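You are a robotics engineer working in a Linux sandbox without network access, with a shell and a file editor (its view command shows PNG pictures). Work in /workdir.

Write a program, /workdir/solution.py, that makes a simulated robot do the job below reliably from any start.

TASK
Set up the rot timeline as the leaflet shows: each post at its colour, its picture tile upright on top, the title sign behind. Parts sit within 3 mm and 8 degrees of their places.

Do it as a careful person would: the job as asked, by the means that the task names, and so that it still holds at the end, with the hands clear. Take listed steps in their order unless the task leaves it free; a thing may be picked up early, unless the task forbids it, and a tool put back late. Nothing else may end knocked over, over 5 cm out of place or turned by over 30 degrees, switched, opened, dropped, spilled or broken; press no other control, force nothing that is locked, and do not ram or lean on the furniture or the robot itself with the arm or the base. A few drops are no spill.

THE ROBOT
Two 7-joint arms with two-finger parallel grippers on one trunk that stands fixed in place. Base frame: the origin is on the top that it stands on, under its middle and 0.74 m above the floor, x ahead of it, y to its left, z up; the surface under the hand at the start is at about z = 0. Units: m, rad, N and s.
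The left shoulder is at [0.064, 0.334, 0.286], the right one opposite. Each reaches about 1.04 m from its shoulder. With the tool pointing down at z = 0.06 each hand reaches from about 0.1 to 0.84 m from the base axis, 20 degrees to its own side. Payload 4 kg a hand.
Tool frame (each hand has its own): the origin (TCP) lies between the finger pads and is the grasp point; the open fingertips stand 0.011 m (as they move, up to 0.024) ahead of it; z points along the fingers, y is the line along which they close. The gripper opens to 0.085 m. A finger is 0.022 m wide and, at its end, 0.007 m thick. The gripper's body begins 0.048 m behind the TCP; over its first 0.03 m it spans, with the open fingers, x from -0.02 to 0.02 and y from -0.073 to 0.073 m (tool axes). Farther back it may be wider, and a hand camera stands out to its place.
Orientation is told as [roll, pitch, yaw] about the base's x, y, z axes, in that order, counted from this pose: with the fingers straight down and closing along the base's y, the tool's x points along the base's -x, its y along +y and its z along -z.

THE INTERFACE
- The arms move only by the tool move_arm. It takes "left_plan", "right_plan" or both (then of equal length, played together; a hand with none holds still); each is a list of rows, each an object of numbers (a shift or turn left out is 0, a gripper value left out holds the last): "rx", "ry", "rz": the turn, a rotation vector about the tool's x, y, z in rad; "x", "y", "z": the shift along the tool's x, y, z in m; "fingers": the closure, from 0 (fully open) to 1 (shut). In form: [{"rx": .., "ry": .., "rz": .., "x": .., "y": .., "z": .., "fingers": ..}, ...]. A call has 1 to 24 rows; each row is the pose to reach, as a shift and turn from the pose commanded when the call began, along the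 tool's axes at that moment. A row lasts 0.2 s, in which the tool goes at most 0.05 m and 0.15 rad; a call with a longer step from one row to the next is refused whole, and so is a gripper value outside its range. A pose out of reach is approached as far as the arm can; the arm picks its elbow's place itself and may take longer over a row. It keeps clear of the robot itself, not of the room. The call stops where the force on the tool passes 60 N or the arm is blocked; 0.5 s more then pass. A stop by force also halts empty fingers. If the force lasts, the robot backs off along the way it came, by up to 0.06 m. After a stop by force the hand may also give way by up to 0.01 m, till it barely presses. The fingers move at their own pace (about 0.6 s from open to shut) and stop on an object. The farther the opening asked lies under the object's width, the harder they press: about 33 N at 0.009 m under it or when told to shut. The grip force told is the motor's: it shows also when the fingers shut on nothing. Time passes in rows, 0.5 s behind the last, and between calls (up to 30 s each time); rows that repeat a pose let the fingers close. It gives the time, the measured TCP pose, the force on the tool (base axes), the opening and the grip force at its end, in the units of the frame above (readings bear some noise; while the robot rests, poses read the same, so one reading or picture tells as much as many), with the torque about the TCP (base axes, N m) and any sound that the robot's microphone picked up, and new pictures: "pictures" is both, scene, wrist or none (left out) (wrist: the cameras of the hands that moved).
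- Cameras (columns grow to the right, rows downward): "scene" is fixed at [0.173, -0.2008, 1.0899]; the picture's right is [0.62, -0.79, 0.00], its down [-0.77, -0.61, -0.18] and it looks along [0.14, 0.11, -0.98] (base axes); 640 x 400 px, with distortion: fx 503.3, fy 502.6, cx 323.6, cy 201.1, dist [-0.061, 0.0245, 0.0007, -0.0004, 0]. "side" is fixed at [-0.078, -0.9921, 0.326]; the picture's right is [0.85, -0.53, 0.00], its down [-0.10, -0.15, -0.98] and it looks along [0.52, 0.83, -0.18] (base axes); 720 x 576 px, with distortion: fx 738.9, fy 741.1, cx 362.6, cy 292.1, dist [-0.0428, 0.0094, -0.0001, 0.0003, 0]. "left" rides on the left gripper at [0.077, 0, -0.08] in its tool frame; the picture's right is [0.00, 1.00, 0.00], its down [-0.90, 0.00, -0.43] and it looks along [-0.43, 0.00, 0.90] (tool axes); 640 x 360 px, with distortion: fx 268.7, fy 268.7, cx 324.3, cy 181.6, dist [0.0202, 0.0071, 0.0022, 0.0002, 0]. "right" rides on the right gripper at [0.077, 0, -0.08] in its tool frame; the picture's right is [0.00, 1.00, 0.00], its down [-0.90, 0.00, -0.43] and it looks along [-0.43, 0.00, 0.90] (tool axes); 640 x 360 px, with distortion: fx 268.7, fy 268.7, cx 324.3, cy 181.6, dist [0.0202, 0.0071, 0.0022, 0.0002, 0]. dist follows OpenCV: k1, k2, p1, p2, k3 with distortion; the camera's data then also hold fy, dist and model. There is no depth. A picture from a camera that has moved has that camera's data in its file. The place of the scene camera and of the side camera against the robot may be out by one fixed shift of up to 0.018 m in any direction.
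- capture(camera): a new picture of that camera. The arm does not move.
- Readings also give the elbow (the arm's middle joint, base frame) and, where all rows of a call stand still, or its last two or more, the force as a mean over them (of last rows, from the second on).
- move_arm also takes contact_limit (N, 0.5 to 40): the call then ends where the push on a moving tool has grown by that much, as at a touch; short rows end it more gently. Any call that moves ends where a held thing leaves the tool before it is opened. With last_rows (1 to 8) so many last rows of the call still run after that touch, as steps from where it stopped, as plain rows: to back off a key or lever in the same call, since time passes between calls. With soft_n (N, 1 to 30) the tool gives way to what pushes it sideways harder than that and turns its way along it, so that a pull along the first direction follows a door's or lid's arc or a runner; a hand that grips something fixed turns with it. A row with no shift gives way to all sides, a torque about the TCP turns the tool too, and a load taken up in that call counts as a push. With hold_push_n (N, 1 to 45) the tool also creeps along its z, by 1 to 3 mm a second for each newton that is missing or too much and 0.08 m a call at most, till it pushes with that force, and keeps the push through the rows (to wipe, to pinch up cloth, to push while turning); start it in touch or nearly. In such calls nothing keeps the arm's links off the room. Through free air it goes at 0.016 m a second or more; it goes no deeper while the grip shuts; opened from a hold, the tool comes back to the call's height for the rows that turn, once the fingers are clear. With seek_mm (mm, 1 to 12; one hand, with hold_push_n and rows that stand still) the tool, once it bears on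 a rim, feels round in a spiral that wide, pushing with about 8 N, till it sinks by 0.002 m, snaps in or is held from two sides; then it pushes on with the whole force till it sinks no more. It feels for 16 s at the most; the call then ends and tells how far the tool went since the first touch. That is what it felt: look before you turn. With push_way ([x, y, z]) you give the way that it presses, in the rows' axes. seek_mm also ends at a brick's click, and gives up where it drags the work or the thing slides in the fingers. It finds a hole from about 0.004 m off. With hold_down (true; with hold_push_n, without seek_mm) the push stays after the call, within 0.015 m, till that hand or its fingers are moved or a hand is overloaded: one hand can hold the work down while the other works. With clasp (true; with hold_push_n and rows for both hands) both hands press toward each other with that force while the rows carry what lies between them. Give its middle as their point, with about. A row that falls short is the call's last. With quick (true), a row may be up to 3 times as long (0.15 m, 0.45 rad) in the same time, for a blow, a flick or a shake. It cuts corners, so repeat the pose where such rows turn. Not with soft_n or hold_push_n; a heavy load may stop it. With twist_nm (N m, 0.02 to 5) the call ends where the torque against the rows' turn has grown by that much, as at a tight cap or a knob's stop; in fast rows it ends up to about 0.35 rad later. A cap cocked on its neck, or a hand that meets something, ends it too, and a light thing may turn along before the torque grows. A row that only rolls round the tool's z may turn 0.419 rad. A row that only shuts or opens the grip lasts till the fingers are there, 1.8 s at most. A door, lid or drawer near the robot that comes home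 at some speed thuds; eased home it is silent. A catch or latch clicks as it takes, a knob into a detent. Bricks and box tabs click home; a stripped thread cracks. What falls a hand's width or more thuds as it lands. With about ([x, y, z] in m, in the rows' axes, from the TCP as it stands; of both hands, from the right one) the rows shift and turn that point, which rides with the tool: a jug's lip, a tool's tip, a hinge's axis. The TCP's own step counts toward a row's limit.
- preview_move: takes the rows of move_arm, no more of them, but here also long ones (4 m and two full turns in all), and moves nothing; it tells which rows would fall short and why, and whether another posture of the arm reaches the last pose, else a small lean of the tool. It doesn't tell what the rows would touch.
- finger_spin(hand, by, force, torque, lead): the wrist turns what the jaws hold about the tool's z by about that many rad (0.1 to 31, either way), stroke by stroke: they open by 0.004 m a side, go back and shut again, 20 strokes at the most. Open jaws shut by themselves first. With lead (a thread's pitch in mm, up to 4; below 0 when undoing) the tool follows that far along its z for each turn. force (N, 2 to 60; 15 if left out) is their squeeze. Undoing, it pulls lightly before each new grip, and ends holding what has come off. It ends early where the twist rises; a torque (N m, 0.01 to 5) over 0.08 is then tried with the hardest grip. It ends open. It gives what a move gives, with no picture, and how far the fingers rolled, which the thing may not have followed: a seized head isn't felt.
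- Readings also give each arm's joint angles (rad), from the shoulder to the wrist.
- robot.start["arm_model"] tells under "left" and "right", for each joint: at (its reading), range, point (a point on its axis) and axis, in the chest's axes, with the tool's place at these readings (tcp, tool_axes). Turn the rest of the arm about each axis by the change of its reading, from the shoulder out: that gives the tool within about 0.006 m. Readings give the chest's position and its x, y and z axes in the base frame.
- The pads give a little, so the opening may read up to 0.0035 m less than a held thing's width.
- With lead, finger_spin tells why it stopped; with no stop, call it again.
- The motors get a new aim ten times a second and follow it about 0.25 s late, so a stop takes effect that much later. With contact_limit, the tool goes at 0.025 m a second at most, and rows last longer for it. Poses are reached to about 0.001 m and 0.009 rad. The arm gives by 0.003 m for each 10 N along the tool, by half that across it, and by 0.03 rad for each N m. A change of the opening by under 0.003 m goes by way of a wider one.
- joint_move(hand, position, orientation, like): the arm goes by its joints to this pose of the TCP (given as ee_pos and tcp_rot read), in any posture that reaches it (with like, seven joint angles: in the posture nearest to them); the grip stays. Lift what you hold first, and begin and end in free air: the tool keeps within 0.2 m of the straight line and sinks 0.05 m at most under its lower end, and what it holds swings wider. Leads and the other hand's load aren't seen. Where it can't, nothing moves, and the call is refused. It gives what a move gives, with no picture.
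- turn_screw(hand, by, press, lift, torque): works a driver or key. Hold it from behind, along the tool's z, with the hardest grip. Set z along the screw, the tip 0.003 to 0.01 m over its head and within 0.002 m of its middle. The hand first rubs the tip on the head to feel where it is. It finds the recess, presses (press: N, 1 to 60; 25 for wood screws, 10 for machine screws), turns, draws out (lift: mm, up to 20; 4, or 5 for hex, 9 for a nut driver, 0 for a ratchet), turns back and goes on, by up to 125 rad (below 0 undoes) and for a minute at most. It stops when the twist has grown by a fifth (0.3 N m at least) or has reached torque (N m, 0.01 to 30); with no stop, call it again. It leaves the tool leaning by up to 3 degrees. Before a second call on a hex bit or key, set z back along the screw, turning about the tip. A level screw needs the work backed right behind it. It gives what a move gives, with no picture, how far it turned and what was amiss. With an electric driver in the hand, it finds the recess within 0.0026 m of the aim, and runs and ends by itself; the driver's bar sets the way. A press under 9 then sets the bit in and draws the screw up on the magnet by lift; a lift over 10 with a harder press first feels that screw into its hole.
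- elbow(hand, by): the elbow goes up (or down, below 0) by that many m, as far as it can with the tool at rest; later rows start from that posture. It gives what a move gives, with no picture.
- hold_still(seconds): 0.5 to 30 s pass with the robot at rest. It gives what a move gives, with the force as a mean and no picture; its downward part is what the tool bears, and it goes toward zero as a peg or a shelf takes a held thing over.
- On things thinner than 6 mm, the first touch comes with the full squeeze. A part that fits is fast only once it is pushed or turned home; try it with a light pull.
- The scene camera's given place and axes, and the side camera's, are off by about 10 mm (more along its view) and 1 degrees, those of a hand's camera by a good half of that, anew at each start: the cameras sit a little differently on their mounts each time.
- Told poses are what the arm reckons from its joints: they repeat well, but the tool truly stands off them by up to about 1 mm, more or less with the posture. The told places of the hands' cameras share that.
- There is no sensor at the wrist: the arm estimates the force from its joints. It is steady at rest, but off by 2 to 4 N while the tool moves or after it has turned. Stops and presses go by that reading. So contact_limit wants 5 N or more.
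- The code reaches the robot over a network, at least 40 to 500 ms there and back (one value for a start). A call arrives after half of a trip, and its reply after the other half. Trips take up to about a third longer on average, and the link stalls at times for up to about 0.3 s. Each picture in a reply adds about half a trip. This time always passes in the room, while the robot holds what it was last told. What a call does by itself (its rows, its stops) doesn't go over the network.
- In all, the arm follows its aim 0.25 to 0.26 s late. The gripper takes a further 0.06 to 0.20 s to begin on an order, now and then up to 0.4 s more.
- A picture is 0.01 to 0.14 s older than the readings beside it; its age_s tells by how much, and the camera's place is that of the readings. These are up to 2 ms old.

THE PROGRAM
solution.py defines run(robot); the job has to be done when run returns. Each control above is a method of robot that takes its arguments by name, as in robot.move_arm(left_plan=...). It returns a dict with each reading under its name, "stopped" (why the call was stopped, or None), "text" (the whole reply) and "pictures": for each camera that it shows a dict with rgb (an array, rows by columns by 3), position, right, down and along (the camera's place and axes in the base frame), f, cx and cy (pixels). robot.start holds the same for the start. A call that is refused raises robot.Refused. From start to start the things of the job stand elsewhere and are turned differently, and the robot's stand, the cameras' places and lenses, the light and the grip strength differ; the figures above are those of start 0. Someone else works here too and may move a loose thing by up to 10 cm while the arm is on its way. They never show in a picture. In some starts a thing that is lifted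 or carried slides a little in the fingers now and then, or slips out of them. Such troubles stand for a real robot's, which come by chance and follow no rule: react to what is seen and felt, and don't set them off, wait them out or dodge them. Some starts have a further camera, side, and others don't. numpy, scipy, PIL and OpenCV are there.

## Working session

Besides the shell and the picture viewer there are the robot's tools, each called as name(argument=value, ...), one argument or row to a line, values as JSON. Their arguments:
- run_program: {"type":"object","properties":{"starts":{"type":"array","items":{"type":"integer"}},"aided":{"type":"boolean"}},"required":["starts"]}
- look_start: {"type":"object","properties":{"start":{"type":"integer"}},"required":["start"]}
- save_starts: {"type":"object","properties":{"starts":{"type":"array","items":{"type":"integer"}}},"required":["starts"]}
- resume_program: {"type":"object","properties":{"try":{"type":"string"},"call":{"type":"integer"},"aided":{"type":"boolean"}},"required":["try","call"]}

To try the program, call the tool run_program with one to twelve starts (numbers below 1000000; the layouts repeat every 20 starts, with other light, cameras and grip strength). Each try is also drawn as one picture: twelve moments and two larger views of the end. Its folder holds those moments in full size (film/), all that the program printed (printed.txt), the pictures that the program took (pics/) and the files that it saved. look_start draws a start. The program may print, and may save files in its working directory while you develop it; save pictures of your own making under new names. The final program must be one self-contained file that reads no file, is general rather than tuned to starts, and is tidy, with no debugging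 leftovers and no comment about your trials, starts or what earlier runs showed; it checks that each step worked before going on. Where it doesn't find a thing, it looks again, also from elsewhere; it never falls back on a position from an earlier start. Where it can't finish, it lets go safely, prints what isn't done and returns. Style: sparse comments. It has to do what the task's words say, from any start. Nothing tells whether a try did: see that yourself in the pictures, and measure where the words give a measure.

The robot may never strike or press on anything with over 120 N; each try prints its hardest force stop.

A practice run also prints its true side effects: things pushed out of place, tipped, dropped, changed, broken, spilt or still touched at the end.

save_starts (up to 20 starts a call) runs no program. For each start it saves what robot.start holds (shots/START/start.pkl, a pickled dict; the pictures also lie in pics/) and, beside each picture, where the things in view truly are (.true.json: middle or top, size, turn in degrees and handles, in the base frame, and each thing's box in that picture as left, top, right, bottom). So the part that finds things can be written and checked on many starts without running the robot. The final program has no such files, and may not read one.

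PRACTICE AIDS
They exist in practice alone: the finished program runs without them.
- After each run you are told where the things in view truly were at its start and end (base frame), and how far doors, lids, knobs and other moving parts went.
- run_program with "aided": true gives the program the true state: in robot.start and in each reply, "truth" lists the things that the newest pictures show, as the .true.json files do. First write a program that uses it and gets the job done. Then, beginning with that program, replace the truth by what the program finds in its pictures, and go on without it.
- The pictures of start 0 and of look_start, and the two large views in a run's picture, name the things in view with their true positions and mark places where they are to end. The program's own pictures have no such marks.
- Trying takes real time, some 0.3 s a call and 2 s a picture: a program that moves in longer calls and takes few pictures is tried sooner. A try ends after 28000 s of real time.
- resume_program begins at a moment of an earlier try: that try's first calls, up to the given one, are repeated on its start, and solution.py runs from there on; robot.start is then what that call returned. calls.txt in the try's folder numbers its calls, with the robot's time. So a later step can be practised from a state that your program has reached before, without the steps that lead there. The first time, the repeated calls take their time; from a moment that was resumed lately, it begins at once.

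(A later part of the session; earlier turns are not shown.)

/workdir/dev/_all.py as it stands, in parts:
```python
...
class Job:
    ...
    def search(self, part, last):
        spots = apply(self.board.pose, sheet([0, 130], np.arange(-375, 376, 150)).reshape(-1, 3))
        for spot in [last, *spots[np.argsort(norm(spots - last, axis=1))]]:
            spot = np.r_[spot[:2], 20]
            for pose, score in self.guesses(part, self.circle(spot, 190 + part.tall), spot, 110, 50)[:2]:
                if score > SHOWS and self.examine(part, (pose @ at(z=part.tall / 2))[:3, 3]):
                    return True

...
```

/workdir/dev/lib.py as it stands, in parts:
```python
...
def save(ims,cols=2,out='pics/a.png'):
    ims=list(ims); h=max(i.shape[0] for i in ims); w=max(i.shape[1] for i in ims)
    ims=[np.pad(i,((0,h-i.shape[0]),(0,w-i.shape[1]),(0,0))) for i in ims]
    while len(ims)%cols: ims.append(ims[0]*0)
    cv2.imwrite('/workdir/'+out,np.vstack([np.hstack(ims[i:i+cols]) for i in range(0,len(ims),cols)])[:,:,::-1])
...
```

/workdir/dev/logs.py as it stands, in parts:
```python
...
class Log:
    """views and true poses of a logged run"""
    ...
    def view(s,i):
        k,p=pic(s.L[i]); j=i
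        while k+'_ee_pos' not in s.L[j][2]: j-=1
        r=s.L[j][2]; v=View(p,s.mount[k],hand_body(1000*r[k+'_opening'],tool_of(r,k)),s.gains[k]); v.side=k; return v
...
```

run_program(
  starts=[0,5,1,2,6,9,12,14],
  aided=true,
)

```text
start 0: the program ran to its end; ended at 524 s after 334 calls; force stops 0; side effects: none; picture: runs/011_start0/film.png
truly, at the start (base frame, m): green post middle [0.335, 0.185, 0.035], turned -90.0 degrees; apple core tile middle [0.415, -0.405, 0.034], turned -90.0 degrees; yellow post middle [0.335, 0.125, 0.042], turned -90.0 degrees; carton tile middle [0.335, -0.345, 0.034], turned -90.0 degrees; orange post middle [0.335, 0.245, 0.049], turned -90.0 degrees; shirt tile middle [0.415, -0.465, 0.034], turned -90.0 degrees; red post middle [0.415, 0.125, 0.056], turned -90.0 degrees; tin can tile middle [0.335, -0.405, 0.034], turned -90.0 degrees; purple post middle [0.415, 0.245, 0.063], turned -90.0 degrees; bottle tile middle [0.415, -0.345, 0.034], turned -90.0 degrees; blue post middle [0.415, 0.185, 0.07], turned -90.0 degrees; cracked cup tile middle [0.335, -0.465, 0.034], turned -90.0 degrees; title sign middle [0.487, -0.405, 0.08], turned -90.0 degrees; timeline base middle [0.29, -0.11, 0.019], turned -90.0 degrees; timeline board middle [0.36, -0.11, 0.014], turned -90.0 degrees; timeline leaflet middle [0.637, -0.107, 0.133], turned -90.0 degrees
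truly, at the end (base frame, m): green post middle [0.335, 0.185, 0.035], turned -90.0 degrees; apple core tile middle [0.415, -0.405, 0.034], turned -90.0 degrees; yellow post middle [0.335, 0.125, 0.042], turned -90.0 degrees; carton tile middle [0.335, -0.345, 0.034], turned -90.0 degrees; orange post middle [0.335, 0.245, 0.049], turned -90.0 degrees; shirt tile middle [0.415, -0.465, 0.034], turned -90.0 degrees; red post middle [0.415, 0.125, 0.056], turned -90.0 degrees; tin can tile middle [0.335, -0.405, 0.034], turned -90.0 degrees; purple post middle [0.415, 0.245, 0.063], turned -90.0 degrees; bottle tile middle [0.415, -0.345, 0.034], turned -90.0 degrees; blue post middle [0.415, 0.185, 0.07], turned -90.0 degrees; cracked cup tile middle [0.335, -0.465, 0.034], turned -90.0 degrees; title sign middle [0.321, -0.006, 0.084], turned -90.0 degrees; timeline base middle [0.289, -0.11, 0.019], turned -90.0 degrees; orange t-shirt middle [0.304, 0.457, 0.03], its own corners (two of the hem, then the upper outer ends) [[0.336, 0.468, 0.009], [0.31, 0.475, 0.001], [0.246, 0.543, 0.001], [0.331, 0.357, 0.002]], the middle of its top edge [0.26, 0.44, 0.002], 22% lying open; timeline board middle [0.36, -0.11, 0.014], turned -90.0 degrees
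let_go [ 0.52  1.49 68.22] 0 seen [ 0.8   0.79 67.48] True
caged [-0.41  0.39 68.42] 0 seen [ 0.09  0.34 67.83] True
eased [-0.69  0.3  68.52] 1 seen [-0.58  0.71 69.84] True
slid [ 0.32  0.35 68.66] 0 seen [ 0.76  0.24 69.7 ] True
let_go [-1.63  0.33 68.74] 2 seen [-1.37  0.18 69.32] True
caged [-0.79  0.58 68.63] 1 seen [-0.87 -0.37 67.61] True
eased [-1.79  0.68 68.51] 2 seen [-1.14  0.22 68.89] True
slid [ 3.41 -0.2  67.51] 3 seen [ 3.78 -0.05 68.55] False
let_go [-0.67  0.79 68.59] 1 seen [-0.65  0.49 68.59] True
caged [-0.69  0.98 68.66] 1 seen [-1.01  1.19 68.64] True
eased [-0.63  0.82 68.71] 1 seen [-0.88  1.24 70.46] False
slid [-0.39 -0.07 68.83] 1 seen [-0.88  0.34 69.9 ] True
cpu 15 calls 334 time 524.0

start 5: the program ran to its end; ended at 794 s after 455 calls; force stops 0; side effects: none; picture: runs/011_start5/film.png
truly, at the start (base frame, m): green post middle [0.285, 0.235, 0.035], turned -90.0 degrees; apple core tile middle [0.365, -0.355, 0.034], turned -90.0 degrees; yellow post middle [0.285, 0.175, 0.042], turned -90.0 degrees; carton tile middle [0.285, -0.295, 0.034], turned -90.0 degrees; orange post middle [0.285, 0.295, 0.049], turned -90.0 degrees; shirt tile middle [0.365, -0.415, 0.034], turned -90.0 degrees; red post middle [0.365, 0.175, 0.056], turned -90.0 degrees; tin can tile middle [0.285, -0.355, 0.034], turned -90.0 degrees; purple post middle [0.365, 0.295, 0.063], turned -90.0 degrees; bottle tile middle [0.365, -0.295, 0.034], turned -90.0 degrees; blue post middle [0.365, 0.235, 0.07], turned -90.0 degrees; cracked cup tile middle [0.285, -0.415, 0.034], turned -90.0 degrees; title sign middle [0.437, -0.355, 0.08], turned -90.0 degrees; timeline board middle [0.31, -0.06, 0.014], turned -90.0 degrees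; timeline base middle [0.24, -0.06, 0.019], turned -90.0 degrees; timeline leaflet middle [0.582, -0.122, 0.133], turned -88.0 degrees
truly, at the end (base frame, m): green post middle [0.285, 0.235, 0.035], turned -90.0 degrees; apple core tile middle [0.365, -0.355, 0.034], turned -90.0 degrees; yellow post middle [0.285, 0.175, 0.042], turned -90.0 degrees; carton tile middle [0.285, -0.295, 0.034], turned -90.0 degrees; orange post middle [0.285, 0.295, 0.049], turned -90.0 degrees; shirt tile middle [0.365, -0.415, 0.034], turned -90.0 degrees; red post middle [0.365, 0.175, 0.056], turned -90.0 degrees; tin can tile middle [0.285, -0.355, 0.034], turned -90.0 degrees; purple post middle [0.365, 0.295, 0.063], turned -90.0 degrees; bottle tile middle [0.365, -0.295, 0.034], turned -90.0 degrees; blue post middle [0.365, 0.235, 0.07], turned -90.0 degrees; cracked cup tile middle [0.285, -0.415, 0.034], turned -90.0 degrees; title sign middle [0.36, -0.037, 0.01], turned 179.0 degrees; orange t-shirt middle [0.254, 0.507, 0.03], its own corners (two of the hem, then the upper outer ends) [[0.286, 0.518, 0.009], [0.26, 0.525, 0.001], [0.196, 0.593, 0.001], [0.281, 0.407, 0.002]], the middle of its top edge [0.21, 0.49, 0.002], 22% lying open; timeline board middle [0.31, -0.06, 0.014], turned -90.0 degrees; timeline base middle [0.24, -0.061, 0.019], turned -90.0 degrees
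let_go [-2.82  0.28 67.11] 3 seen [-3.94  0.91 72.45] False
caged [-1.04 -0.29 68.37] 1 seen [-2.05  2.13 72.41] False
eased [-2.09 -1.27 68.32] 1 seen [-2.82  1.84 73.08] False
the title sign does not go in
no grip on the title sign is free
no grip on the title sign is free
no grip on the title sign is free
no grip on the title sign is free
no grip on the title sign is free
no grip on the title sign is free
no grip on the title sign is free
no grip on the title sign is free
cpu 96 calls 455 time 793.3

start 1: the program ran to its end; ended at 550 s after 352 calls; force stops 1, the hardest at 60 N; side effects: post red on the floor; pressed on lower shelf with the arm or base; picture: runs/011_start1/film.png
truly, at the start (base frame, m): green post middle [0.285, 0.285, 0.035], turned -90.0 degrees; apple core tile middle [0.365, -0.305, 0.034], turned -90.0 degrees; yellow post middle [0.285, 0.225, 0.042], turned -90.0 degrees; carton tile middle [0.285, -0.245, 0.034], turned -90.0 degrees; orange post middle [0.285, 0.345, 0.049], turned -90.0 degrees; shirt tile middle [0.365, -0.365, 0.034], turned -90.0 degrees; red post middle [0.365, 0.225, 0.056], turned -90.0 degrees; tin can tile middle [0.285, -0.305, 0.034], turned -90.0 degrees; purple post middle [0.365, 0.345, 0.063], turned -90.0 degrees; bottle tile middle [0.365, -0.245, 0.034], turned -90.0 degrees; blue post middle [0.365, 0.285, 0.07], turned -90.0 degrees; cracked cup tile middle [0.285, -0.365, 0.034], turned -90.0 degrees; title sign middle [0.437, -0.305, 0.08], turned -90.0 degrees; timeline leaflet middle [0.582, 0.001, 0.133], turned -90.0 degrees; timeline board middle [0.31, -0.01, 0.014], turned -90.0 degrees; timeline base middle [0.24, -0.01, 0.019], turned -90.0 degrees
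truly, at the end (base frame, m): green post middle [0.24, 0.13, 0.04], turned -90.0 degrees; apple core tile middle [0.365, -0.305, 0.034], turned -90.0 degrees; yellow post middle [0.24, 0.074, 0.047], turned -90.0 degrees; carton tile middle [0.285, -0.245, 0.034], turned -90.0 degrees; orange post middle [0.324, 0.292, 0.039], turned -92.0 degrees; shirt tile middle [0.365, -0.365, 0.034], turned -90.0 degrees; red post middle [-0.214, 0.016, -0.233], turned 170.0 degrees; tin can tile middle [0.285, -0.305, 0.034], turned -90.0 degrees; purple post middle [0.365, 0.345, 0.063], turned -90.0 degrees; bottle tile middle [0.365, -0.245, 0.034], turned -90.0 degrees; blue post middle [0.365, 0.285, 0.07], turned -90.0 degrees; cracked cup tile middle [0.285, -0.365, 0.034], turned -90.0 degrees; title sign middle [0.437, -0.305, 0.08], turned -90.0 degrees; red napkin middle [0.284, -0.55, 0.012], its own corners [[0.316, -0.576, 0.001], [0.272, -0.624, 0.021], [0.232, -0.586, 0.012], [0.36, -0.469, 0.001]], 33% lying open; timeline base middle [0.24, -0.01, 0.019], turned -90.0 degrees
s blocked (forearm on something outside); the commanded pose is now the measured one
no clear way for the left hand
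the left arm was stopped: stopped in row 2 (left hand): the arm was blocked (forearm on something outside); the commanded pose is now the measured one
no clear way for the left hand
the left arm was stopped: stopped in row 2 (left hand): the arm was blocked (forearm on something outside); the commanded pose is now the measured one
no clear way for the left hand
no clear way for the left hand
the left arm was stopped: stopped in row 2 (left hand): the arm was blocked (forearm on something outside); the commanded pose is now the measured one
no clear way for the left hand
no clear way for the left hand
no clear way for the left hand
the left arm was stopped: stopped in row 2 (left hand): the arm was blocked (forearm on something outside); the commanded pose is now the measured one
no clear way for the left hand
the left arm was stopped: stopped in row 2 (left hand): the arm was blocked (forearm on something outside); the commanded pose is now the measured one
no clear way for the left hand
no clear way for the left hand
the left arm was stopped: stopped in row 2 (left hand): the arm was blocked (forearm on something outside); the commanded pose is now the measured one
no clear way for the left hand
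the left arm was stopped: stopped in row 2 (left hand): the arm was blocked (forearm on something outside); the commanded pose is now the measured one
no clear way for the left hand
the left arm was stopped: stopped in row 2 (left hand): the arm was blocked (forearm on something outside); the commanded pose is now the measured one
the left arm was stopped: stopped in row 2 (left hand): the arm was blocked (forearm on something outside); the commanded pose is now the measured one
the left arm was stopped: stopped in row 2 (left hand): the arm was blocked (forearm on something outside); the commanded pose is now the measured one
the left arm was stopped: stopped in row 2 (left hand): the arm was blocked (forearm on something outside); the commanded pose is now the measured one
no clear way for the left hand
no clear way for the left hand
no clear way for the left hand
the left arm was stopped: stopped in row 2 (left hand): the arm was blocked; the commanded pose is now the measured one
not done: orange post, red post, purple post, blue post, green tile, yellow tile, orange tile, red tile, purple tile, blue tile, title sign
cpu 118 calls 352 time 550.1

start 2: the program ran to its end; ended at 1813 s after 1001 calls; force stops 7, the hardest at 88 N; side effects: none; picture: runs/011_start2/film.png
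truly, at the start (base frame, m): green post middle [0.335, 0.385, 0.035], turned -90.0 degrees; apple core tile middle [0.415, -0.205, 0.034], turned -90.0 degrees; yellow post middle [0.335, 0.325, 0.042], turned -90.0 degrees; carton tile middle [0.335, -0.145, 0.034], turned -90.0 degrees; orange post middle [0.335, 0.445, 0.049], turned -90.0 degrees; shirt tile middle [0.415, -0.265, 0.034], turned -90.0 degrees; red post middle [0.415, 0.325, 0.056], turned -90.0 degrees; tin can tile middle [0.335, -0.205, 0.034], turned -90.0 degrees; purple post middle [0.415, 0.445, 0.063], turned -90.0 degrees; bottle tile middle [0.415, -0.145, 0.034], turned -90.0 degrees; blue post middle [0.415, 0.385, 0.07], turned -90.0 degrees; cracked cup tile middle [0.335, -0.265, 0.034], turned -90.0 degrees; title sign middle [0.487, -0.205, 0.08], turned -90.0 degrees; timeline leaflet middle [0.625, 0.09, 0.133], turned -90.0 degrees; timeline board middle [0.36, 0.09, 0.014], turned -90.0 degrees; timeline base middle [0.29, 0.09, 0.019], turned -90.0 degrees
truly, at the end (base frame, m): green post middle [0.29, 0.23, 0.04], turned -90.0 degrees; apple core tile middle [0.46, 0.077, 0.01], turned 0.0 degrees; yellow post middle [0.29, 0.174, 0.047], turned -90.0 degrees; carton tile middle [0.335, -0.145, 0.034], turned -90.0 degrees; orange post middle [0.291, 0.118, 0.054], turned -90.0 degrees; shirt tile middle [0.461, 0.077, 0.013], turned 159.0 degrees; red post middle [0.29, 0.062, 0.061], turned -90.0 degrees; tin can tile middle [0.335, -0.205, 0.034], turned -90.0 degrees; purple post middle [0.29, 0.006, 0.068], turned -90.0 degrees; bottle tile middle [0.415, -0.145, 0.034], turned -90.0 degrees; blue post middle [0.29, -0.05, 0.075], turned 90.0 degrees; cracked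 cup tile middle [0.335, -0.265, 0.034], turned -90.0 degrees; title sign middle [0.507, -0.176, 0.039], turned -166.0 degrees; timeline board middle [0.36, 0.09, 0.014], turned -90.0 degrees; timeline base middle [0.29, 0.09, 0.019], turned -90.0 degrees; orange t-shirt middle [0.304, 0.657, 0.03], its own corners (two of the hem, then the upper outer ends) [[0.336, 0.668, 0.009], [0.31, 0.675, 0.001], [0.246, 0.743, 0.001], [0.331, 0.557, 0.002]], the middle of its top edge [0.26, 0.64, 0.002], 22% lying open
ped on purpose
the green tile was dropped on purpose
the seat of the green tile is not where it was
the seat of the green tile is not where it was
the seat of the green tile is not where it was
the seat of the green tile is not where it was
the seat of the green tile is not where it was
the grip on the green tile is not right
the seat of the green tile is not where it was
the right arm was stopped: stopped in row 1 (right hand): the force on the tool passed its limit at 73 N (the readings are from after the stop); the commanded pose is now the measured one
the right arm falls short
the right arm was stopped: stopped in row 1 (right hand): the force on the tool passed its limit at 88 N (the readings are from after the stop); the commanded pose is now the measured one
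the right arm was stopped: stopped in row 1 (right hand): the force on the tool passed its limit at 70 N (the readings are from after the stop); the commanded pose is now the measured one
the right arm was stopped: stopped in row 1 (right hand): the force on the tool passed its limit at 78 N (the readings are from after the stop); the commanded pose is now the measured one
the right arm was stopped: stopped in row 1 (right hand): the force on the tool passed its limit at 78 N (the readings are from after the stop); the commanded pose is now the measured one
the right arm was stopped: stopped in row 1 (right hand): the force on the tool passed its limit at 77 N (the readings are from after the stop); the commanded pose is now the measured one
the right arm was stopped: stopped in row 1 (right hand): the force on the tool passed its limit at 73 N (the readings are from after the stop); the commanded pose is now the measured one
the hand met something on its way to the orange tile
the orange tile was dropped on purpose
the hand met something on its way to the orange tile
the hand met something on its way to the orange tile
the hand met something on its way to the orange tile
eturn _play(arm,rows,**o)
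                                                   ~~~~~^^^^^^^^^^^^^^
  File "solution.py", line 562, in play
    return self.read(self.robot.move_arm(**{self.side + '_plan': rows}, **options))['stopped']
                     ~~~~~~~~~~~~~~~~~~~^^^^^^^^^^^^^^^^^^^^^^^^^^^^^^^^^^^^^^^^^^
  File "solution.py", line 1192, in call
    if s.n>_MAXCALLS: raise SystemError('dev call limit')
                      ^^^^^^^^^^^^^^^^^^^^^^^^^^^^^^^^^^^
SystemError: dev call limit

cpu 280 calls 1001 time 1812.8

start 6: the program ran to its end; ended at 2047 s after 1001 calls; force stops 0; side effects: none; picture: runs/011_start6/film.png
truly, at the start (base frame, m): green post middle [0.335, 0.285, 0.035], turned -90.0 degrees; apple core tile middle [0.415, -0.305, 0.034], turned -90.0 degrees; yellow post middle [0.335, 0.225, 0.042], turned -90.0 degrees; carton tile middle [0.335, -0.245, 0.034], turned -90.0 degrees; orange post middle [0.335, 0.345, 0.049], turned -90.0 degrees; shirt tile middle [0.415, -0.365, 0.034], turned -90.0 degrees; red post middle [0.415, 0.225, 0.056], turned -90.0 degrees; tin can tile middle [0.335, -0.305, 0.034], turned -90.0 degrees; purple post middle [0.415, 0.345, 0.063], turned -90.0 degrees; bottle tile middle [0.415, -0.245, 0.034], turned -90.0 degrees; blue post middle [0.415, 0.285, 0.07], turned -90.0 degrees; cracked cup tile middle [0.335, -0.365, 0.034], turned -90.0 degrees; title sign middle [0.487, -0.305, 0.08], turned -90.0 degrees; timeline leaflet middle [0.625, -0.01, 0.133], turned -90.0 degrees; timeline board middle [0.36, -0.01, 0.014], turned -90.0 degrees; timeline base middle [0.29, -0.01, 0.019], turned -90.0 degrees
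truly, at the end (base frame, m): green post middle [0.29, 0.131, 0.04], turned -90.0 degrees; apple core tile middle [0.29, 0.131, 0.074], turned -90.0 degrees; yellow post middle [0.29, 0.074, 0.047], turned -90.0 degrees; carton tile middle [0.291, 0.074, 0.088], turned -91.0 degrees; orange post middle [0.291, 0.018, 0.054], turned -90.0 degrees; shirt tile middle [0.29, 0.018, 0.102], turned -90.0 degrees; red post middle [0.29, -0.037, 0.061], turned -90.0 degrees; tin can tile middle [0.29, -0.038, 0.116], turned -90.0 degrees; purple post middle [0.29, -0.094, 0.068], turned -89.0 degrees; bottle tile middle [0.29, -0.094, 0.13], turned -90.0 degrees; blue post middle [0.291, -0.15, 0.075], turned 90.0 degrees; cracked cup tile middle [0.292, -0.149, 0.144], turned -90.0 degrees; title sign middle [0.325, 0.095, 0.084], turned -90.0 degrees; orange t-shirt middle [0.304, 0.557, 0.03], its own corners (two of the hem, then the upper outer ends) [[0.336, 0.568, 0.009], [0.31, 0.575, 0.001], [0.246, 0.643, 0.001], [0.331, 0.457, 0.002]], the middle of its top edge [0.26, 0.54, 0.002], 22% lying open; red napkin middle [0.334, -0.55, 0.012], its own corners [[0.366, -0.576, 0.001], [0.322, -0.624, 0.021], [0.282, -0.586, 0.012], [0.41, -0.469, 0.001]], 33% lying open
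drops {'blue post': [57], 'yellow post': [101], 'red tile': [56], 'purple tile': [537], 'orange tile': [168]}
the yellow post was dropped on purpose
the blue post was dropped on purpose
the hand met something on its way to the blue post
the orange tile was dropped on purpose
the red tile was dropped on purpose
no grip on the green tile is free
olution.py", line 736, in travel
    arm.move(pose)
    ~~~~~~~~^^^^^^
  File "solution.py", line 586, in move
    self.raise_elbow()
    ~~~~~~~~~~~~~~~~^^
  File "solution.py", line 598, in raise_elbow
    self.read(self.robot.elbow(hand=self.side, by=0.3))
              ~~~~~~~~~~~~~~~~^^^^^^^^^^^^^^^^^^^^^^^^
  File "solution.py", line 1192, in call
    if s.n>_MAXCALLS: raise SystemError('dev call limit')
                      ^^^^^^^^^^^^^^^^^^^^^^^^^^^^^^^^^^^
SystemError: dev call limit

cpu 447 calls 1001 time 2047.1

start 9: the program ran to its end; ended at 1855 s after 1001 calls; force stops 0; side effects: none; picture: runs/011_start9/film.png
truly, at the start (base frame, m): green post middle [0.285, 0.285, 0.035], turned -90.0 degrees; apple core tile middle [0.365, -0.305, 0.034], turned -90.0 degrees; yellow post middle [0.285, 0.225, 0.042], turned -90.0 degrees; carton tile middle [0.285, -0.245, 0.034], turned -90.0 degrees; orange post middle [0.285, 0.345, 0.049], turned -90.0 degrees; shirt tile middle [0.365, -0.365, 0.034], turned -90.0 degrees; red post middle [0.365, 0.225, 0.056], turned -90.0 degrees; tin can tile middle [0.285, -0.305, 0.034], turned -90.0 degrees; purple post middle [0.365, 0.345, 0.063], turned -90.0 degrees; bottle tile middle [0.365, -0.245, 0.034], turned -90.0 degrees; blue post middle [0.365, 0.285, 0.07], turned -90.0 degrees; cracked cup tile middle [0.285, -0.365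, 0.034], turned -90.0 degrees; title sign middle [0.437, -0.305, 0.08], turned -90.0 degrees; timeline leaflet middle [0.58, -0.019, 0.133], turned -89.0 degrees; timeline board middle [0.31, -0.01, 0.014], turned -90.0 degrees; timeline base middle [0.24, -0.01, 0.019], turned -90.0 degrees
truly, at the end (base frame, m): green post middle [0.24, 0.13, 0.04], turned -90.0 degrees; apple core tile middle [0.385, -0.006, 0.01], turned -1.0 degrees; yellow post middle [0.24, 0.074, 0.047], turned -90.0 degrees; carton tile middle [0.382, -0.004, 0.013], turned 1.0 degrees; orange post middle [0.24, 0.018, 0.054], turned -90.0 degrees; shirt tile middle [0.365, -0.365, 0.034], turned -90.0 degrees; red post middle [0.24, -0.038, 0.061], turned 90.0 degrees; tin can tile middle [0.285, -0.305, 0.034], turned -90.0 degrees; purple post middle [0.24, -0.094, 0.068], turned -90.0 degrees; bottle tile middle [0.365, -0.245, 0.034], turned -90.0 degrees; blue post middle [0.24, -0.15, 0.075], turned -90.0 degrees; cracked cup tile middle [0.285, -0.365, 0.034], turned -90.0 degrees; title sign middle [0.437, -0.305, 0.08], turned -90.0 degrees; timeline board middle [0.31, -0.01, 0.014], turned -90.0 degrees; timeline base middle [0.24, -0.01, 0.019], turned -90.0 degrees; red napkin middle [0.284, -0.55, 0.012], its own corners [[0.316, -0.576, 0.001], [0.272, -0.624, 0.021], [0.232, -0.586, 0.012], [0.36, -0.469, 0.001]], 33% lying open
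drops {'purple post': [120], 'red post': [407], 'green tile': [367], 'purple tile': [594], 'blue tile': [310]}
the orange post slipped out
the red post was dropped on purpose
the purple post was dropped on purpose
the green tile was dropped on purpose
the seat of the green tile is not where it was
the seat of the green tile is not where it was
the green tile slipped out
the seat of the green tile is not where it was
the seat of the green tile is not where it was
the seat of the green tile is not where it was
the seat of the green tile is not where it was
the seat of the yellow tile is not where it was
the hand met something on its way to the yellow tile
the hand met something on its way to the yellow tile
the hand met something on its way to the yellow tile
the hand met something on its way to the yellow tile
the hand met something on its way to the yellow tile
side in
            ~~~~~~~~~~^^^^^^^^^^^^^^^^^^^^^^^^^^^^^^^^^^
  File "solution.py", line 772, in watch
    return arm.look()
           ~~~~~~~~^^
  File "solution.py", line 517, in look
    picture = self.robot.capture(camera=self.side)['pictures'][self.side]
              ~~~~~~~~~~~~~~~~~~^^^^^^^^^^^^^^^^^^
  File "solution.py", line 1192, in call
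    if s.n>_MAXCALLS: raise SystemError('dev call limit')
                      ^^^^^^^^^^^^^^^^^^^^^^^^^^^^^^^^^^^
SystemError: dev call limit

cpu 311 calls 1001 time 1854.9

start 12: the program ran to its end; ended at 2043 s after 1001 calls; force stops 0; side effects: none; picture: runs/011_start12/film.png
truly, at the start (base frame, m): green post middle [0.285, 0.285, 0.035], turned -90.0 degrees; apple core tile middle [0.365, -0.305, 0.034], turned -90.0 degrees; yellow post middle [0.285, 0.225, 0.042], turned -90.0 degrees; carton tile middle [0.285, -0.245, 0.034], turned -90.0 degrees; orange post middle [0.285, 0.345, 0.049], turned -90.0 degrees; shirt tile middle [0.365, -0.365, 0.034], turned -90.0 degrees; red post middle [0.365, 0.225, 0.056], turned -90.0 degrees; tin can tile middle [0.285, -0.305, 0.034], turned -90.0 degrees; purple post middle [0.365, 0.345, 0.063], turned -90.0 degrees; bottle tile middle [0.365, -0.245, 0.034], turned -90.0 degrees; blue post middle [0.365, 0.285, 0.07], turned -90.0 degrees; cracked cup tile middle [0.285, -0.365, 0.034], turned -90.0 degrees; title sign middle [0.437, -0.305, 0.08], turned -90.0 degrees; timeline leaflet middle [0.583, 0.027, 0.133], turned -90.0 degrees; timeline board middle [0.31, -0.01, 0.014], turned -90.0 degrees; timeline base middle [0.24, -0.01, 0.019], turned -90.0 degrees
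truly, at the end (base frame, m): green post middle [0.241, 0.13, 0.04], turned -90.0 degrees; apple core tile middle [0.343, 0.03, 0.01], turned -88.0 degrees; yellow post middle [0.24, 0.074, 0.047], turned -90.0 degrees; carton tile middle [0.381, -0.016, 0.01], turned -2.0 degrees; orange post middle [0.24, 0.018, 0.054], turned -90.0 degrees; shirt tile middle [0.365, -0.365, 0.034], turned -90.0 degrees; red post middle [0.241, -0.038, 0.061], turned -90.0 degrees; tin can tile middle [0.285, -0.305, 0.034], turned -90.0 degrees; purple post middle [0.241, -0.094, 0.068], turned -90.0 degrees; bottle tile middle [0.365, -0.245, 0.034], turned -90.0 degrees; blue post middle [0.241, -0.15, 0.075], turned -90.0 degrees; cracked cup tile middle [0.285, -0.365, 0.034], turned -90.0 degrees; title sign middle [0.437, -0.305, 0.08], turned -90.0 degrees; orange t-shirt middle [0.254, 0.557, 0.03], its own corners (two of the hem, then the upper outer ends) [[0.286, 0.568, 0.009], [0.26, 0.575, 0.001], [0.196, 0.643, 0.001], [0.281, 0.457, 0.002]], the middle of its top edge [0.21, 0.54, 0.002], 22% lying open; red napkin middle [0.284, -0.55, 0.012], its own corners [[0.316, -0.576, 0.001], [0.272, -0.624, 0.021], [0.232, -0.586, 0.012], [0.36, -0.469, 0.001]], 33% lying open; timeline leaflet middle [0.583, 0.027, 0.133], turned -90.0 degrees
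drops {'yellow post': [330], 'red post': [414], 'green tile': [470], 'red tile': [456], 'yellow tile': [403]}
the yellow post was dropped on purpose
the red post was dropped on purpose
the green tile was dropped on purpose
the seat of the green tile is not where it was
the green tile slipped out
the seat of the green tile is not where it was
the seat of the green tile is not where it was
the green tile slipped out
the green tile slipped out
the green tile slipped out
the yellow tile was dropped on purpose
the seat of the yellow tile is not where it was
the yellow tile slipped out
the seat of the yellow tile is not where it was
the seat of the yellow tile is not where it was
the seat of the yellow tile is not where it was
the seat of the yellow tile is not where it was
side in
            ~~~~~~~~~~^^^^^^^^^^^^^^^^^^^^^^^^^^^^^^^^^^
  File "solution.py", line 772, in watch
    return arm.look()
           ~~~~~~~~^^
  File "solution.py", line 517, in look
    picture = self.robot.capture(camera=self.side)['pictures'][self.side]
              ~~~~~~~~~~~~~~~~~~^^^^^^^^^^^^^^^^^^
  File "solution.py", line 1192, in call
    if s.n>_MAXCALLS: raise SystemError('dev call limit')
                      ^^^^^^^^^^^^^^^^^^^^^^^^^^^^^^^^^^^
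SystemError: dev call limit

cpu 272 calls 1001 time 2042.6

start 14: the program ran to its end; ended at 2125 s after 1001 calls; force stops 0; side effects: tile orange is still touched; picture: runs/011_start14/film.png
truly, at the start (base frame, m): green post middle [0.335, 0.285, 0.035], turned -90.0 degrees; apple core tile middle [0.415, -0.305, 0.034], turned -90.0 degrees; yellow post middle [0.335, 0.225, 0.042], turned -90.0 degrees; carton tile middle [0.335, -0.245, 0.034], turned -90.0 degrees; orange post middle [0.335, 0.345, 0.049], turned -90.0 degrees; shirt tile middle [0.415, -0.365, 0.034], turned -90.0 degrees; red post middle [0.415, 0.225, 0.056], turned -90.0 degrees; tin can tile middle [0.335, -0.305, 0.034], turned -90.0 degrees; purple post middle [0.415, 0.345, 0.063], turned -90.0 degrees; bottle tile middle [0.415, -0.245, 0.034], turned -90.0 degrees; blue post middle [0.415, 0.285, 0.07], turned -90.0 degrees; cracked cup tile middle [0.335, -0.365, 0.034], turned -90.0 degrees; title sign middle [0.487, -0.305, 0.08], turned -90.0 degrees; timeline leaflet middle [0.628, 0.014, 0.133], turned -89.0 degrees; timeline board middle [0.36, -0.01, 0.014], turned -90.0 degrees; timeline base middle [0.29, -0.01, 0.019], turned -90.0 degrees
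truly, at the end (base frame, m): green post middle [0.29, 0.13, 0.04], turned -90.0 degrees; apple core tile middle [0.289, 0.13, 0.074], turned -90.0 degrees; yellow post middle [0.29, 0.074, 0.047], turned -90.0 degrees; carton tile middle [0.409, 0.0, 0.01], turned 179.0 degrees; orange post middle [0.29, 0.018, 0.054], turned -90.0 degrees; shirt tile middle [0.434, 0.0, 0.107], turned 179.0 degrees; red post middle [0.29, -0.038, 0.061], turned -90.0 degrees; tin can tile middle [0.335, -0.305, 0.034], turned -90.0 degrees; purple post middle [0.29, -0.094, 0.068], turned 90.0 degrees; bottle tile middle [0.415, -0.245, 0.034], turned -90.0 degrees; blue post middle [0.29, -0.15, 0.075], turned 90.0 degrees; cracked cup tile middle [0.335, -0.365, 0.034], turned -90.0 degrees; title sign middle [0.487, -0.305, 0.08], turned -90.0 degrees; timeline board middle [0.36, -0.01, 0.014], turned -90.0 degrees; timeline base middle [0.29, -0.01, 0.019], turned -90.0 degrees; timeline leaflet middle [0.628, 0.014, 0.133], turned -89.0 degrees
drops {'blue post': [245], 'purple post': [312], 'yellow tile': [318], 'purple tile': [383], 'blue tile': [557]}
the purple post was dropped on purpose
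the blue post was dropped on purpose
the yellow tile was dropped on purpose
the seat of the yellow tile is not where it was
the yellow tile slipped out
the grip on the yellow tile is not right
the seat of the yellow tile is not where it was
the seat of the yellow tile is not where it was
the grip on the yellow tile is not right
the grip on the yellow tile is not right
the seat of the orange tile is not where it was
the seat of the orange tile is not where it was
the seat of the orange tile is not where it was
the seat of the orange tile is not where it was
the grip on the orange tile is not right
eturn _play(arm,rows,**o)
                                                   ~~~~~^^^^^^^^^^^^^^
  File "solution.py", line 562, in play
    return self.read(self.robot.move_arm(**{self.side + '_plan': rows}, **options))['stopped']
                     ~~~~~~~~~~~~~~~~~~~^^^^^^^^^^^^^^^^^^^^^^^^^^^^^^^^^^^^^^^^^^
  File "solution.py", line 1192, in call
    if s.n>_MAXCALLS: raise SystemError('dev call limit')
                      ^^^^^^^^^^^^^^^^^^^^^^^^^^^^^^^^^^^
SystemError: dev call limit

cpu 328 calls 1001 time 2124.4
```

```bash
cd /workdir; head -8 runs/011_start1/printed.txt | cut -c1-160; n=$(grep -n -m1 TROUBLE runs/011_start1/debug.txt | cut -d: -f1); tail -n +$n runs/011_start1/debug.txt | grep -vE "guess|align|rate|spot" | sed -E 's/ +/ /g' | awk '/go l/ && /err \[ ?-?[01]\.[0-9]* -?[01]\.[0-9]* -?[01]\.[0-9]* ?\]/ && ++k%4 {next} {print}' | cut -c1-135 | head -70
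```

```text
drops {'orange post': [151], 'red post': [114], 'blue tile': [555], 'red tile': [462], 'yellow tile': [427]}
the orange post was dropped on purpose
no grip on the orange post is free
the red post was dropped on purpose
no clear way for the left hand
no clear way for the left hand
no clear way for the left hand
the red post slipped out
[123 165] TROUBLE the orange post was dropped on purpose
[124 166] == find orange post
[126 171] go l [290. 570. 220.] err [ 2.1 -0.8 1.2] [ 2. -0. -4.] q [-0.6 0.2 0.2 2. -0. 1. 2.4] w 0.0
[129 174] open l 10 -> 10.1
[130 177] go l [207.5 264.9 219.6] err [-2. -0. 0.3] [ 9. -3. 4.] q [-0.2 -0.3 -0.4 2.4 -0.1 1. 1.4] w 10.1
[131 178] go l [207.5 264.9 206. ] err [ 1.2 0.1 -0.2] [-12. 4. -5.] q [-0.2 -0.2 -0.4 2.4 -0.1 1. 1.4] w 10.1
[138 186] == examine orange post 
[139 199] open l 10 -> 10.1
[140 202] go l [236.8 326.5 205.9] err [-0.2 0.2 -0.4] [-7. -3. -0.] q [-0.1 -0.2 -0.1 2.4 -0. 0.9 1.6] w 10.1
[146 210] go l [291. 390.6 154.6] err [-0.4 -0.1 0.2] [ 4. 0. 10.] q [-0. 0.1 0.2 2.4 -0. 0.7 0.3] w 10.1
[149 212] examine -> True
[149 212] sits False [ 84.9 274.86 -15.02]
[149 212] == pick orange post
[149 212] TROUBLE no grip on the orange post is free
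[149 212] set_up -> False
[149 212] == set_up red post
[150 230] == sight red post
[152 234] go l [362.2 273.8 165.8] err [-0.1 -0.3 -0.6] [ 5. -3. -2.] q [ 0.1 0.2 -0.1 2.2 0. 0.8 1.3] w 10.1
[153 234] sight -> True
[153 234] sits False [125.29 263.74 -4.63]
[153 234] == pick red post
[153 234] grip left place [365.07 224.55 103.68] [ 0. 0. -1.] (14, 30)
[154 236] open l 30 -> 30.0
[158 241] go l [365.1 224.5 103.7] err [ 0. -0. 0.2] [ 0. -1. 2.] q [ 0.2 0.4 -0.1 2.2 0.1 0.6 1.1] w 30.0
[159 242] open l 0 -> 13.9
[160 243] == insert left red post
[163 247] open l 0 -> 0.0
[163 247] TROUBLE the red post was dropped on purpose
[164 248] == find red post
[165 249] go l [337.7 92.7 220. ] err [-0.7 0.3 -0.8] [0. 0. 0.] q [ 0.5 0.2 -0.2 1.9 0.1 1. 0.8] w 0.0
[166 253] go l [290. 570. 220.] err [ 2.7 -1. 0.6] [-0. 2. 0.] q [-0.4 0.2 0.5 2. -0.1 1. 2.5] w 0.0
[169 257] open l 10 -> 10.1
[174 268] go l [319.2 250.7 220.7] err [ 1.4 0.6 -0.5] [ 3. -2. -6.] q [ 0.2 0. -0.1 2.1 0. 1. -0.3] w 10.1
[177 270] == examine red post 
[178 286] open l 10 -> 10.1
[182 293] go l [436.5 187.8 163.7] err [ 0.7 -0.1 0.9] [-5. -0. -0.] q [ 0.1 0.4 -0.3 1.9 0.2 0.9 1.1] w 10.1
[187 299] examine -> True
[187 299] sits False [ 91.9 195.63 -30.53]
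[187 299] == pick red post
[187 299] grip left lay [332.02 150.74 50.62] [ 0.01 -0.05 -1. ] (14, 30)
[188 320] open l 30 -> 30.0
[190 325] go l [331.6 152.9 90.6] err [ 0.2 0.3 -0.9] [-3. 2. 2.] q [ 0.2 0.4 -0.4 2.2 0.3 0.5 0.7] w 30.0
[193 329] open l 0 -> 13.9
[194 330] == lay_down left
[194 330] TROUBLE no clear way for the left hand
[195 332] go l [331.5 150.2 95.7] err [ 0.7 0.4 -0.1] [-0. -0. -0.] q [ 0.2 0.4 -0.4 2.2 0.3 0.5 0.7] w 13.9
[195 332] == lay_down left
[195 332] TROUBLE no clear way for the left hand
[196 334] == lay_down left
[196 334] TROUBLE no clear way for the left hand
[197 335] TROUBLE the red post slipped out
[198 336] == find red post
[200 341] go l [290. 570. 220.] err [ 0.7 -0.9 0.2] [0. 0. 0.] q [-0.7 0.2 0.1 2. -0. 1. 2.4] w 0.0
[202 344] open l 10 -> 10.1
[209 356] go l [317.3 31. 220. ] err [-0.3 -0.8 -0.8] [ 2. -2. -1.] q [ 0.3 0.4 -0.7 1.8 0.3 1.1 -1.1] w 10.1
[210 356] == examine red post 
[211 371] open l 10 -> 10.1
[217 381] go l [301.7 261.9 163. ] err [-0.5 -0.6 1. ] [ 3. -5. 7.] q [-0.1 0.1 -0.4 2.3 0.1 0.7 -0.4] w 10.1
[220 383] examine -> True
[220 383] sits False [ 93.24 195.34 -30.46]
[220 383] == pick red post
[220 383] grip left lay [333.35 150.46 50.69] [ 0.01 -0.05 -1. ] (14, 30)
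[221 400] open l 30 -> 30.0
[224 407] go l [333.3 150.6 53.7] err [-0.4 -0.3 0.3] [-1. -0. 1.] q [ 0.1 0.6 -0.6 2.3 0.7 0.4 0.2] w 30.0
[226 409] open l 0 -> 13.9
[227 411] == lay_down left
[227 411] TROUBLE no clear way for the left hand
[228 412] == lay_down left
[228 412] TROUBLE no clear way for the left hand
[229 414] go l [333.5 150.4 114.8] err [0.1 0.4 0.5] [ 2. -1. 0.] q [-0.1 0.5 -0.8 2.2 0.5 0.6 0.4] w 13.9
```

View /workdir/runs/011_start1/film.png

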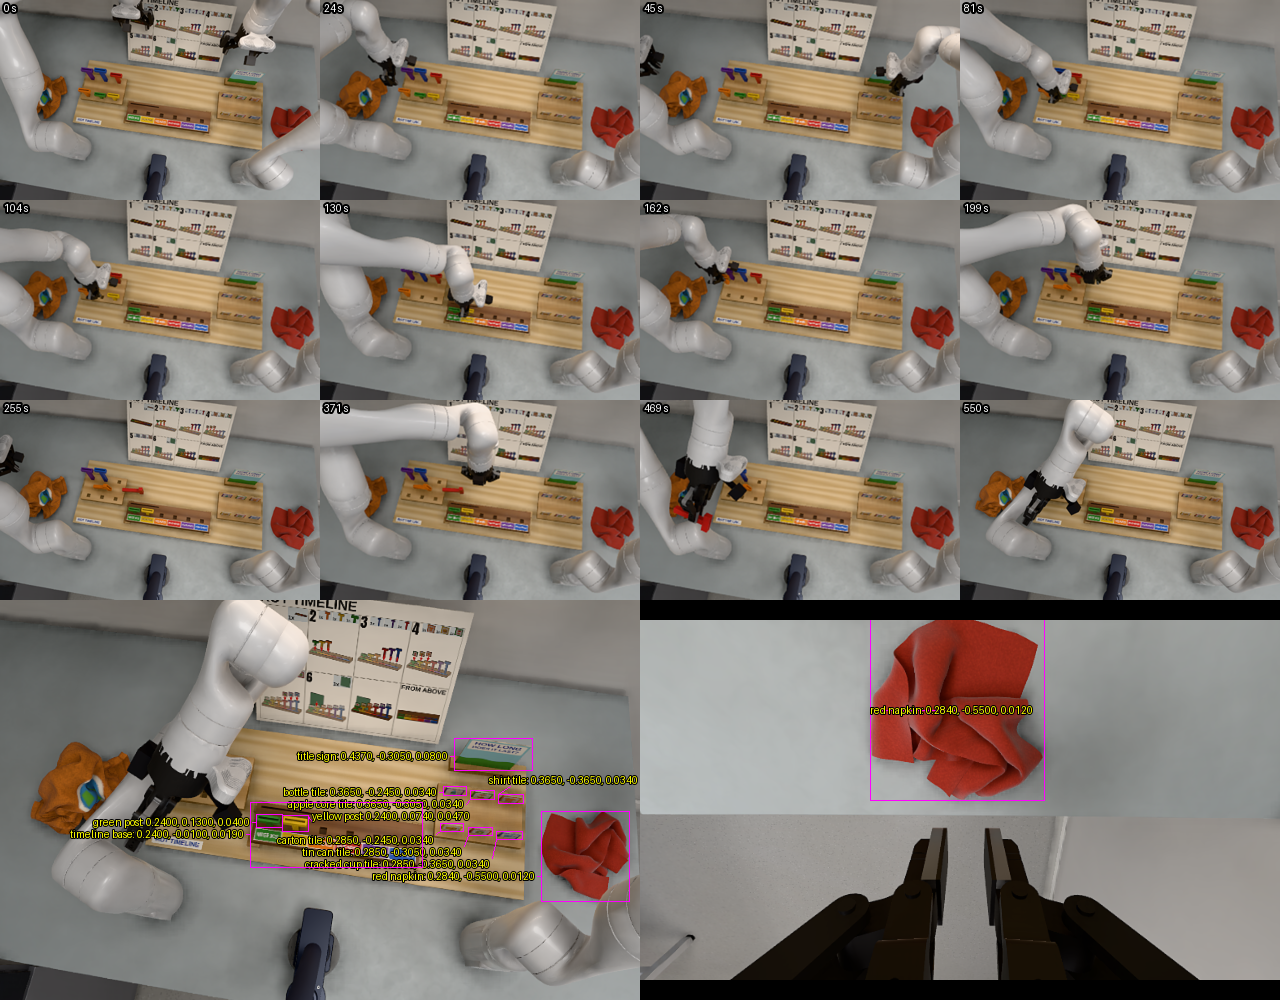

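```bash
cd /workdir; f(){ sed -E 's/ +/ /g' | cut -c1-150; }; grep -B9 -m1 "TROUBLE the seat" runs/011_start12/debug.txt | f; echo; grep -B12 -m1 "passed its limit" runs/011_start2/debug.txt | f | cut -c1-130; cd dev; cat > t7.py <<'E'
from logs import *
ims=[]
for run in ['011_start12','011_start14']:
    L=Log(run); m=re.search(r'\[(\d+) \d+\] TROUBLE the seat',L.txt); i=int(m[1]); ims.append(np.clip(L.view(i).image,0,255).astype(np.uint8))
save(ims,2)
E
python3 t7.py
```

```text
[321 612] go r [349.8 89.7 52.4] err [0.1 0.2 0.3] [0. 3. 2.] q [ 0.6 0.9 -0.6 1.6 0.6 0.8 0.1] w 18.8
[322 613] go r [349.8 89.8 49.4] err [ 0.4 -0.5 -0.7] [-4. -3. 3.] q [ 0.6 0.9 -0.6 1.6 0.6 0.8 0.1] w 18.8
[323 614] open r 0 -> 2.6
[324 616] go r [350.4 89.5 73.7] err [ 0. 0.2 -0.1] [2. 1. 0.] q [ 0.6 0.8 -0.6 1.6 0.6 0.9 0.1] w 2.6
[324 616] == insert right green tile
[325 617] go r [350.4 89.7 130.4] err [ 0. -0.3 -0.3] [-2. 0. -0.] q [ 0.5 0.7 -0.7 1.6 0.5 1. 0.2] w 2.6
[326 618] go r [258.5 81.8 130.4] err [-0.5 1.3 0. ] [-4. 0. 3.] q [ 0.7 0.7 -0.7 1.7 0.5 0.9 -0. ] w 2.6
[327 618] align green tile q 0.75 [ 0.59 0.48 -0.19] [-0.1 0.06 -0.02] true d=[-0.56 -1.07 -0.9 ] yaw -91.0 tilt 1
[327 618] align green post q 0.27 [3.9 1.68 0.01] [ 0.02 -0.05 1.07] true d=[-22.3 4.82 0.04] yaw -90.0 tilt 0
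[327 618] TROUBLE the seat of the green tile is not where it was

[686 1262] == set_up yellow tile
[687 1263] go r [336.9 180.6 153.2] err [ 0.2 -0.1 0.1] [0. 0. 0.] q [ 1. 0.8 -0.2 1.2 0.2 1.2 0.4] w 2.7
[687 1263] == lay_down right
[688 1267] go r [462.4 69.6 153.3] err [-0.9 0.2 0.6] [-3. -2. -3.] q [ 0.2 0.7 -0.5 1.8 -0.8 0.5 0.2] w 2.7
[689 1268] go r [462.4 69.6 52.7] err [-0.2 -0.7 0.1] [-3. -4. -1.] q [ 0.1 0.9 -0.6 1.8 -0.8 0.2 0.4] w 2.7
[689 1268] elbow right
[691 1273] go r [462.8 68.8 34.9] err [-0.3 0.7 4.8] [-0. 0. -0.] touch q [ 0.3 0.9 -0.2 1.8 -1.3 0.5 0.8] w 2.7
[692 1274] open r 33 -> 32.8
[693 1276] go r [462.4 44. 70.5] err [-0.3 -1.4 -1. ] [-0. 0. -0.] q [ 0.3 0.8 -0.2 1.9 -1.3 0.5 0.7] w 32.8
[693 1276] == sight yellow tile
[694 1276] go r [462.1 42.6 98.6] err [0.4 0.3 0.3] [ 0. -2. 0.] q [ 0.3 0.7 -0.2 1.9 -1.2 0.6 0.6] w 32.8
[695 1281] go r [ 448.6 -203. 98.6] err [ 9.7 15.2 19.6] [ 3. -53. 45.] q [ 0.4 0.5 0.1 1.9 -0. 0.7 1.3] w 35.3
[696 1282] TROUBLE the right arm was stopped: stopped in row 1 (right hand): the force on the tool passed its limit at 73 N (the r
```

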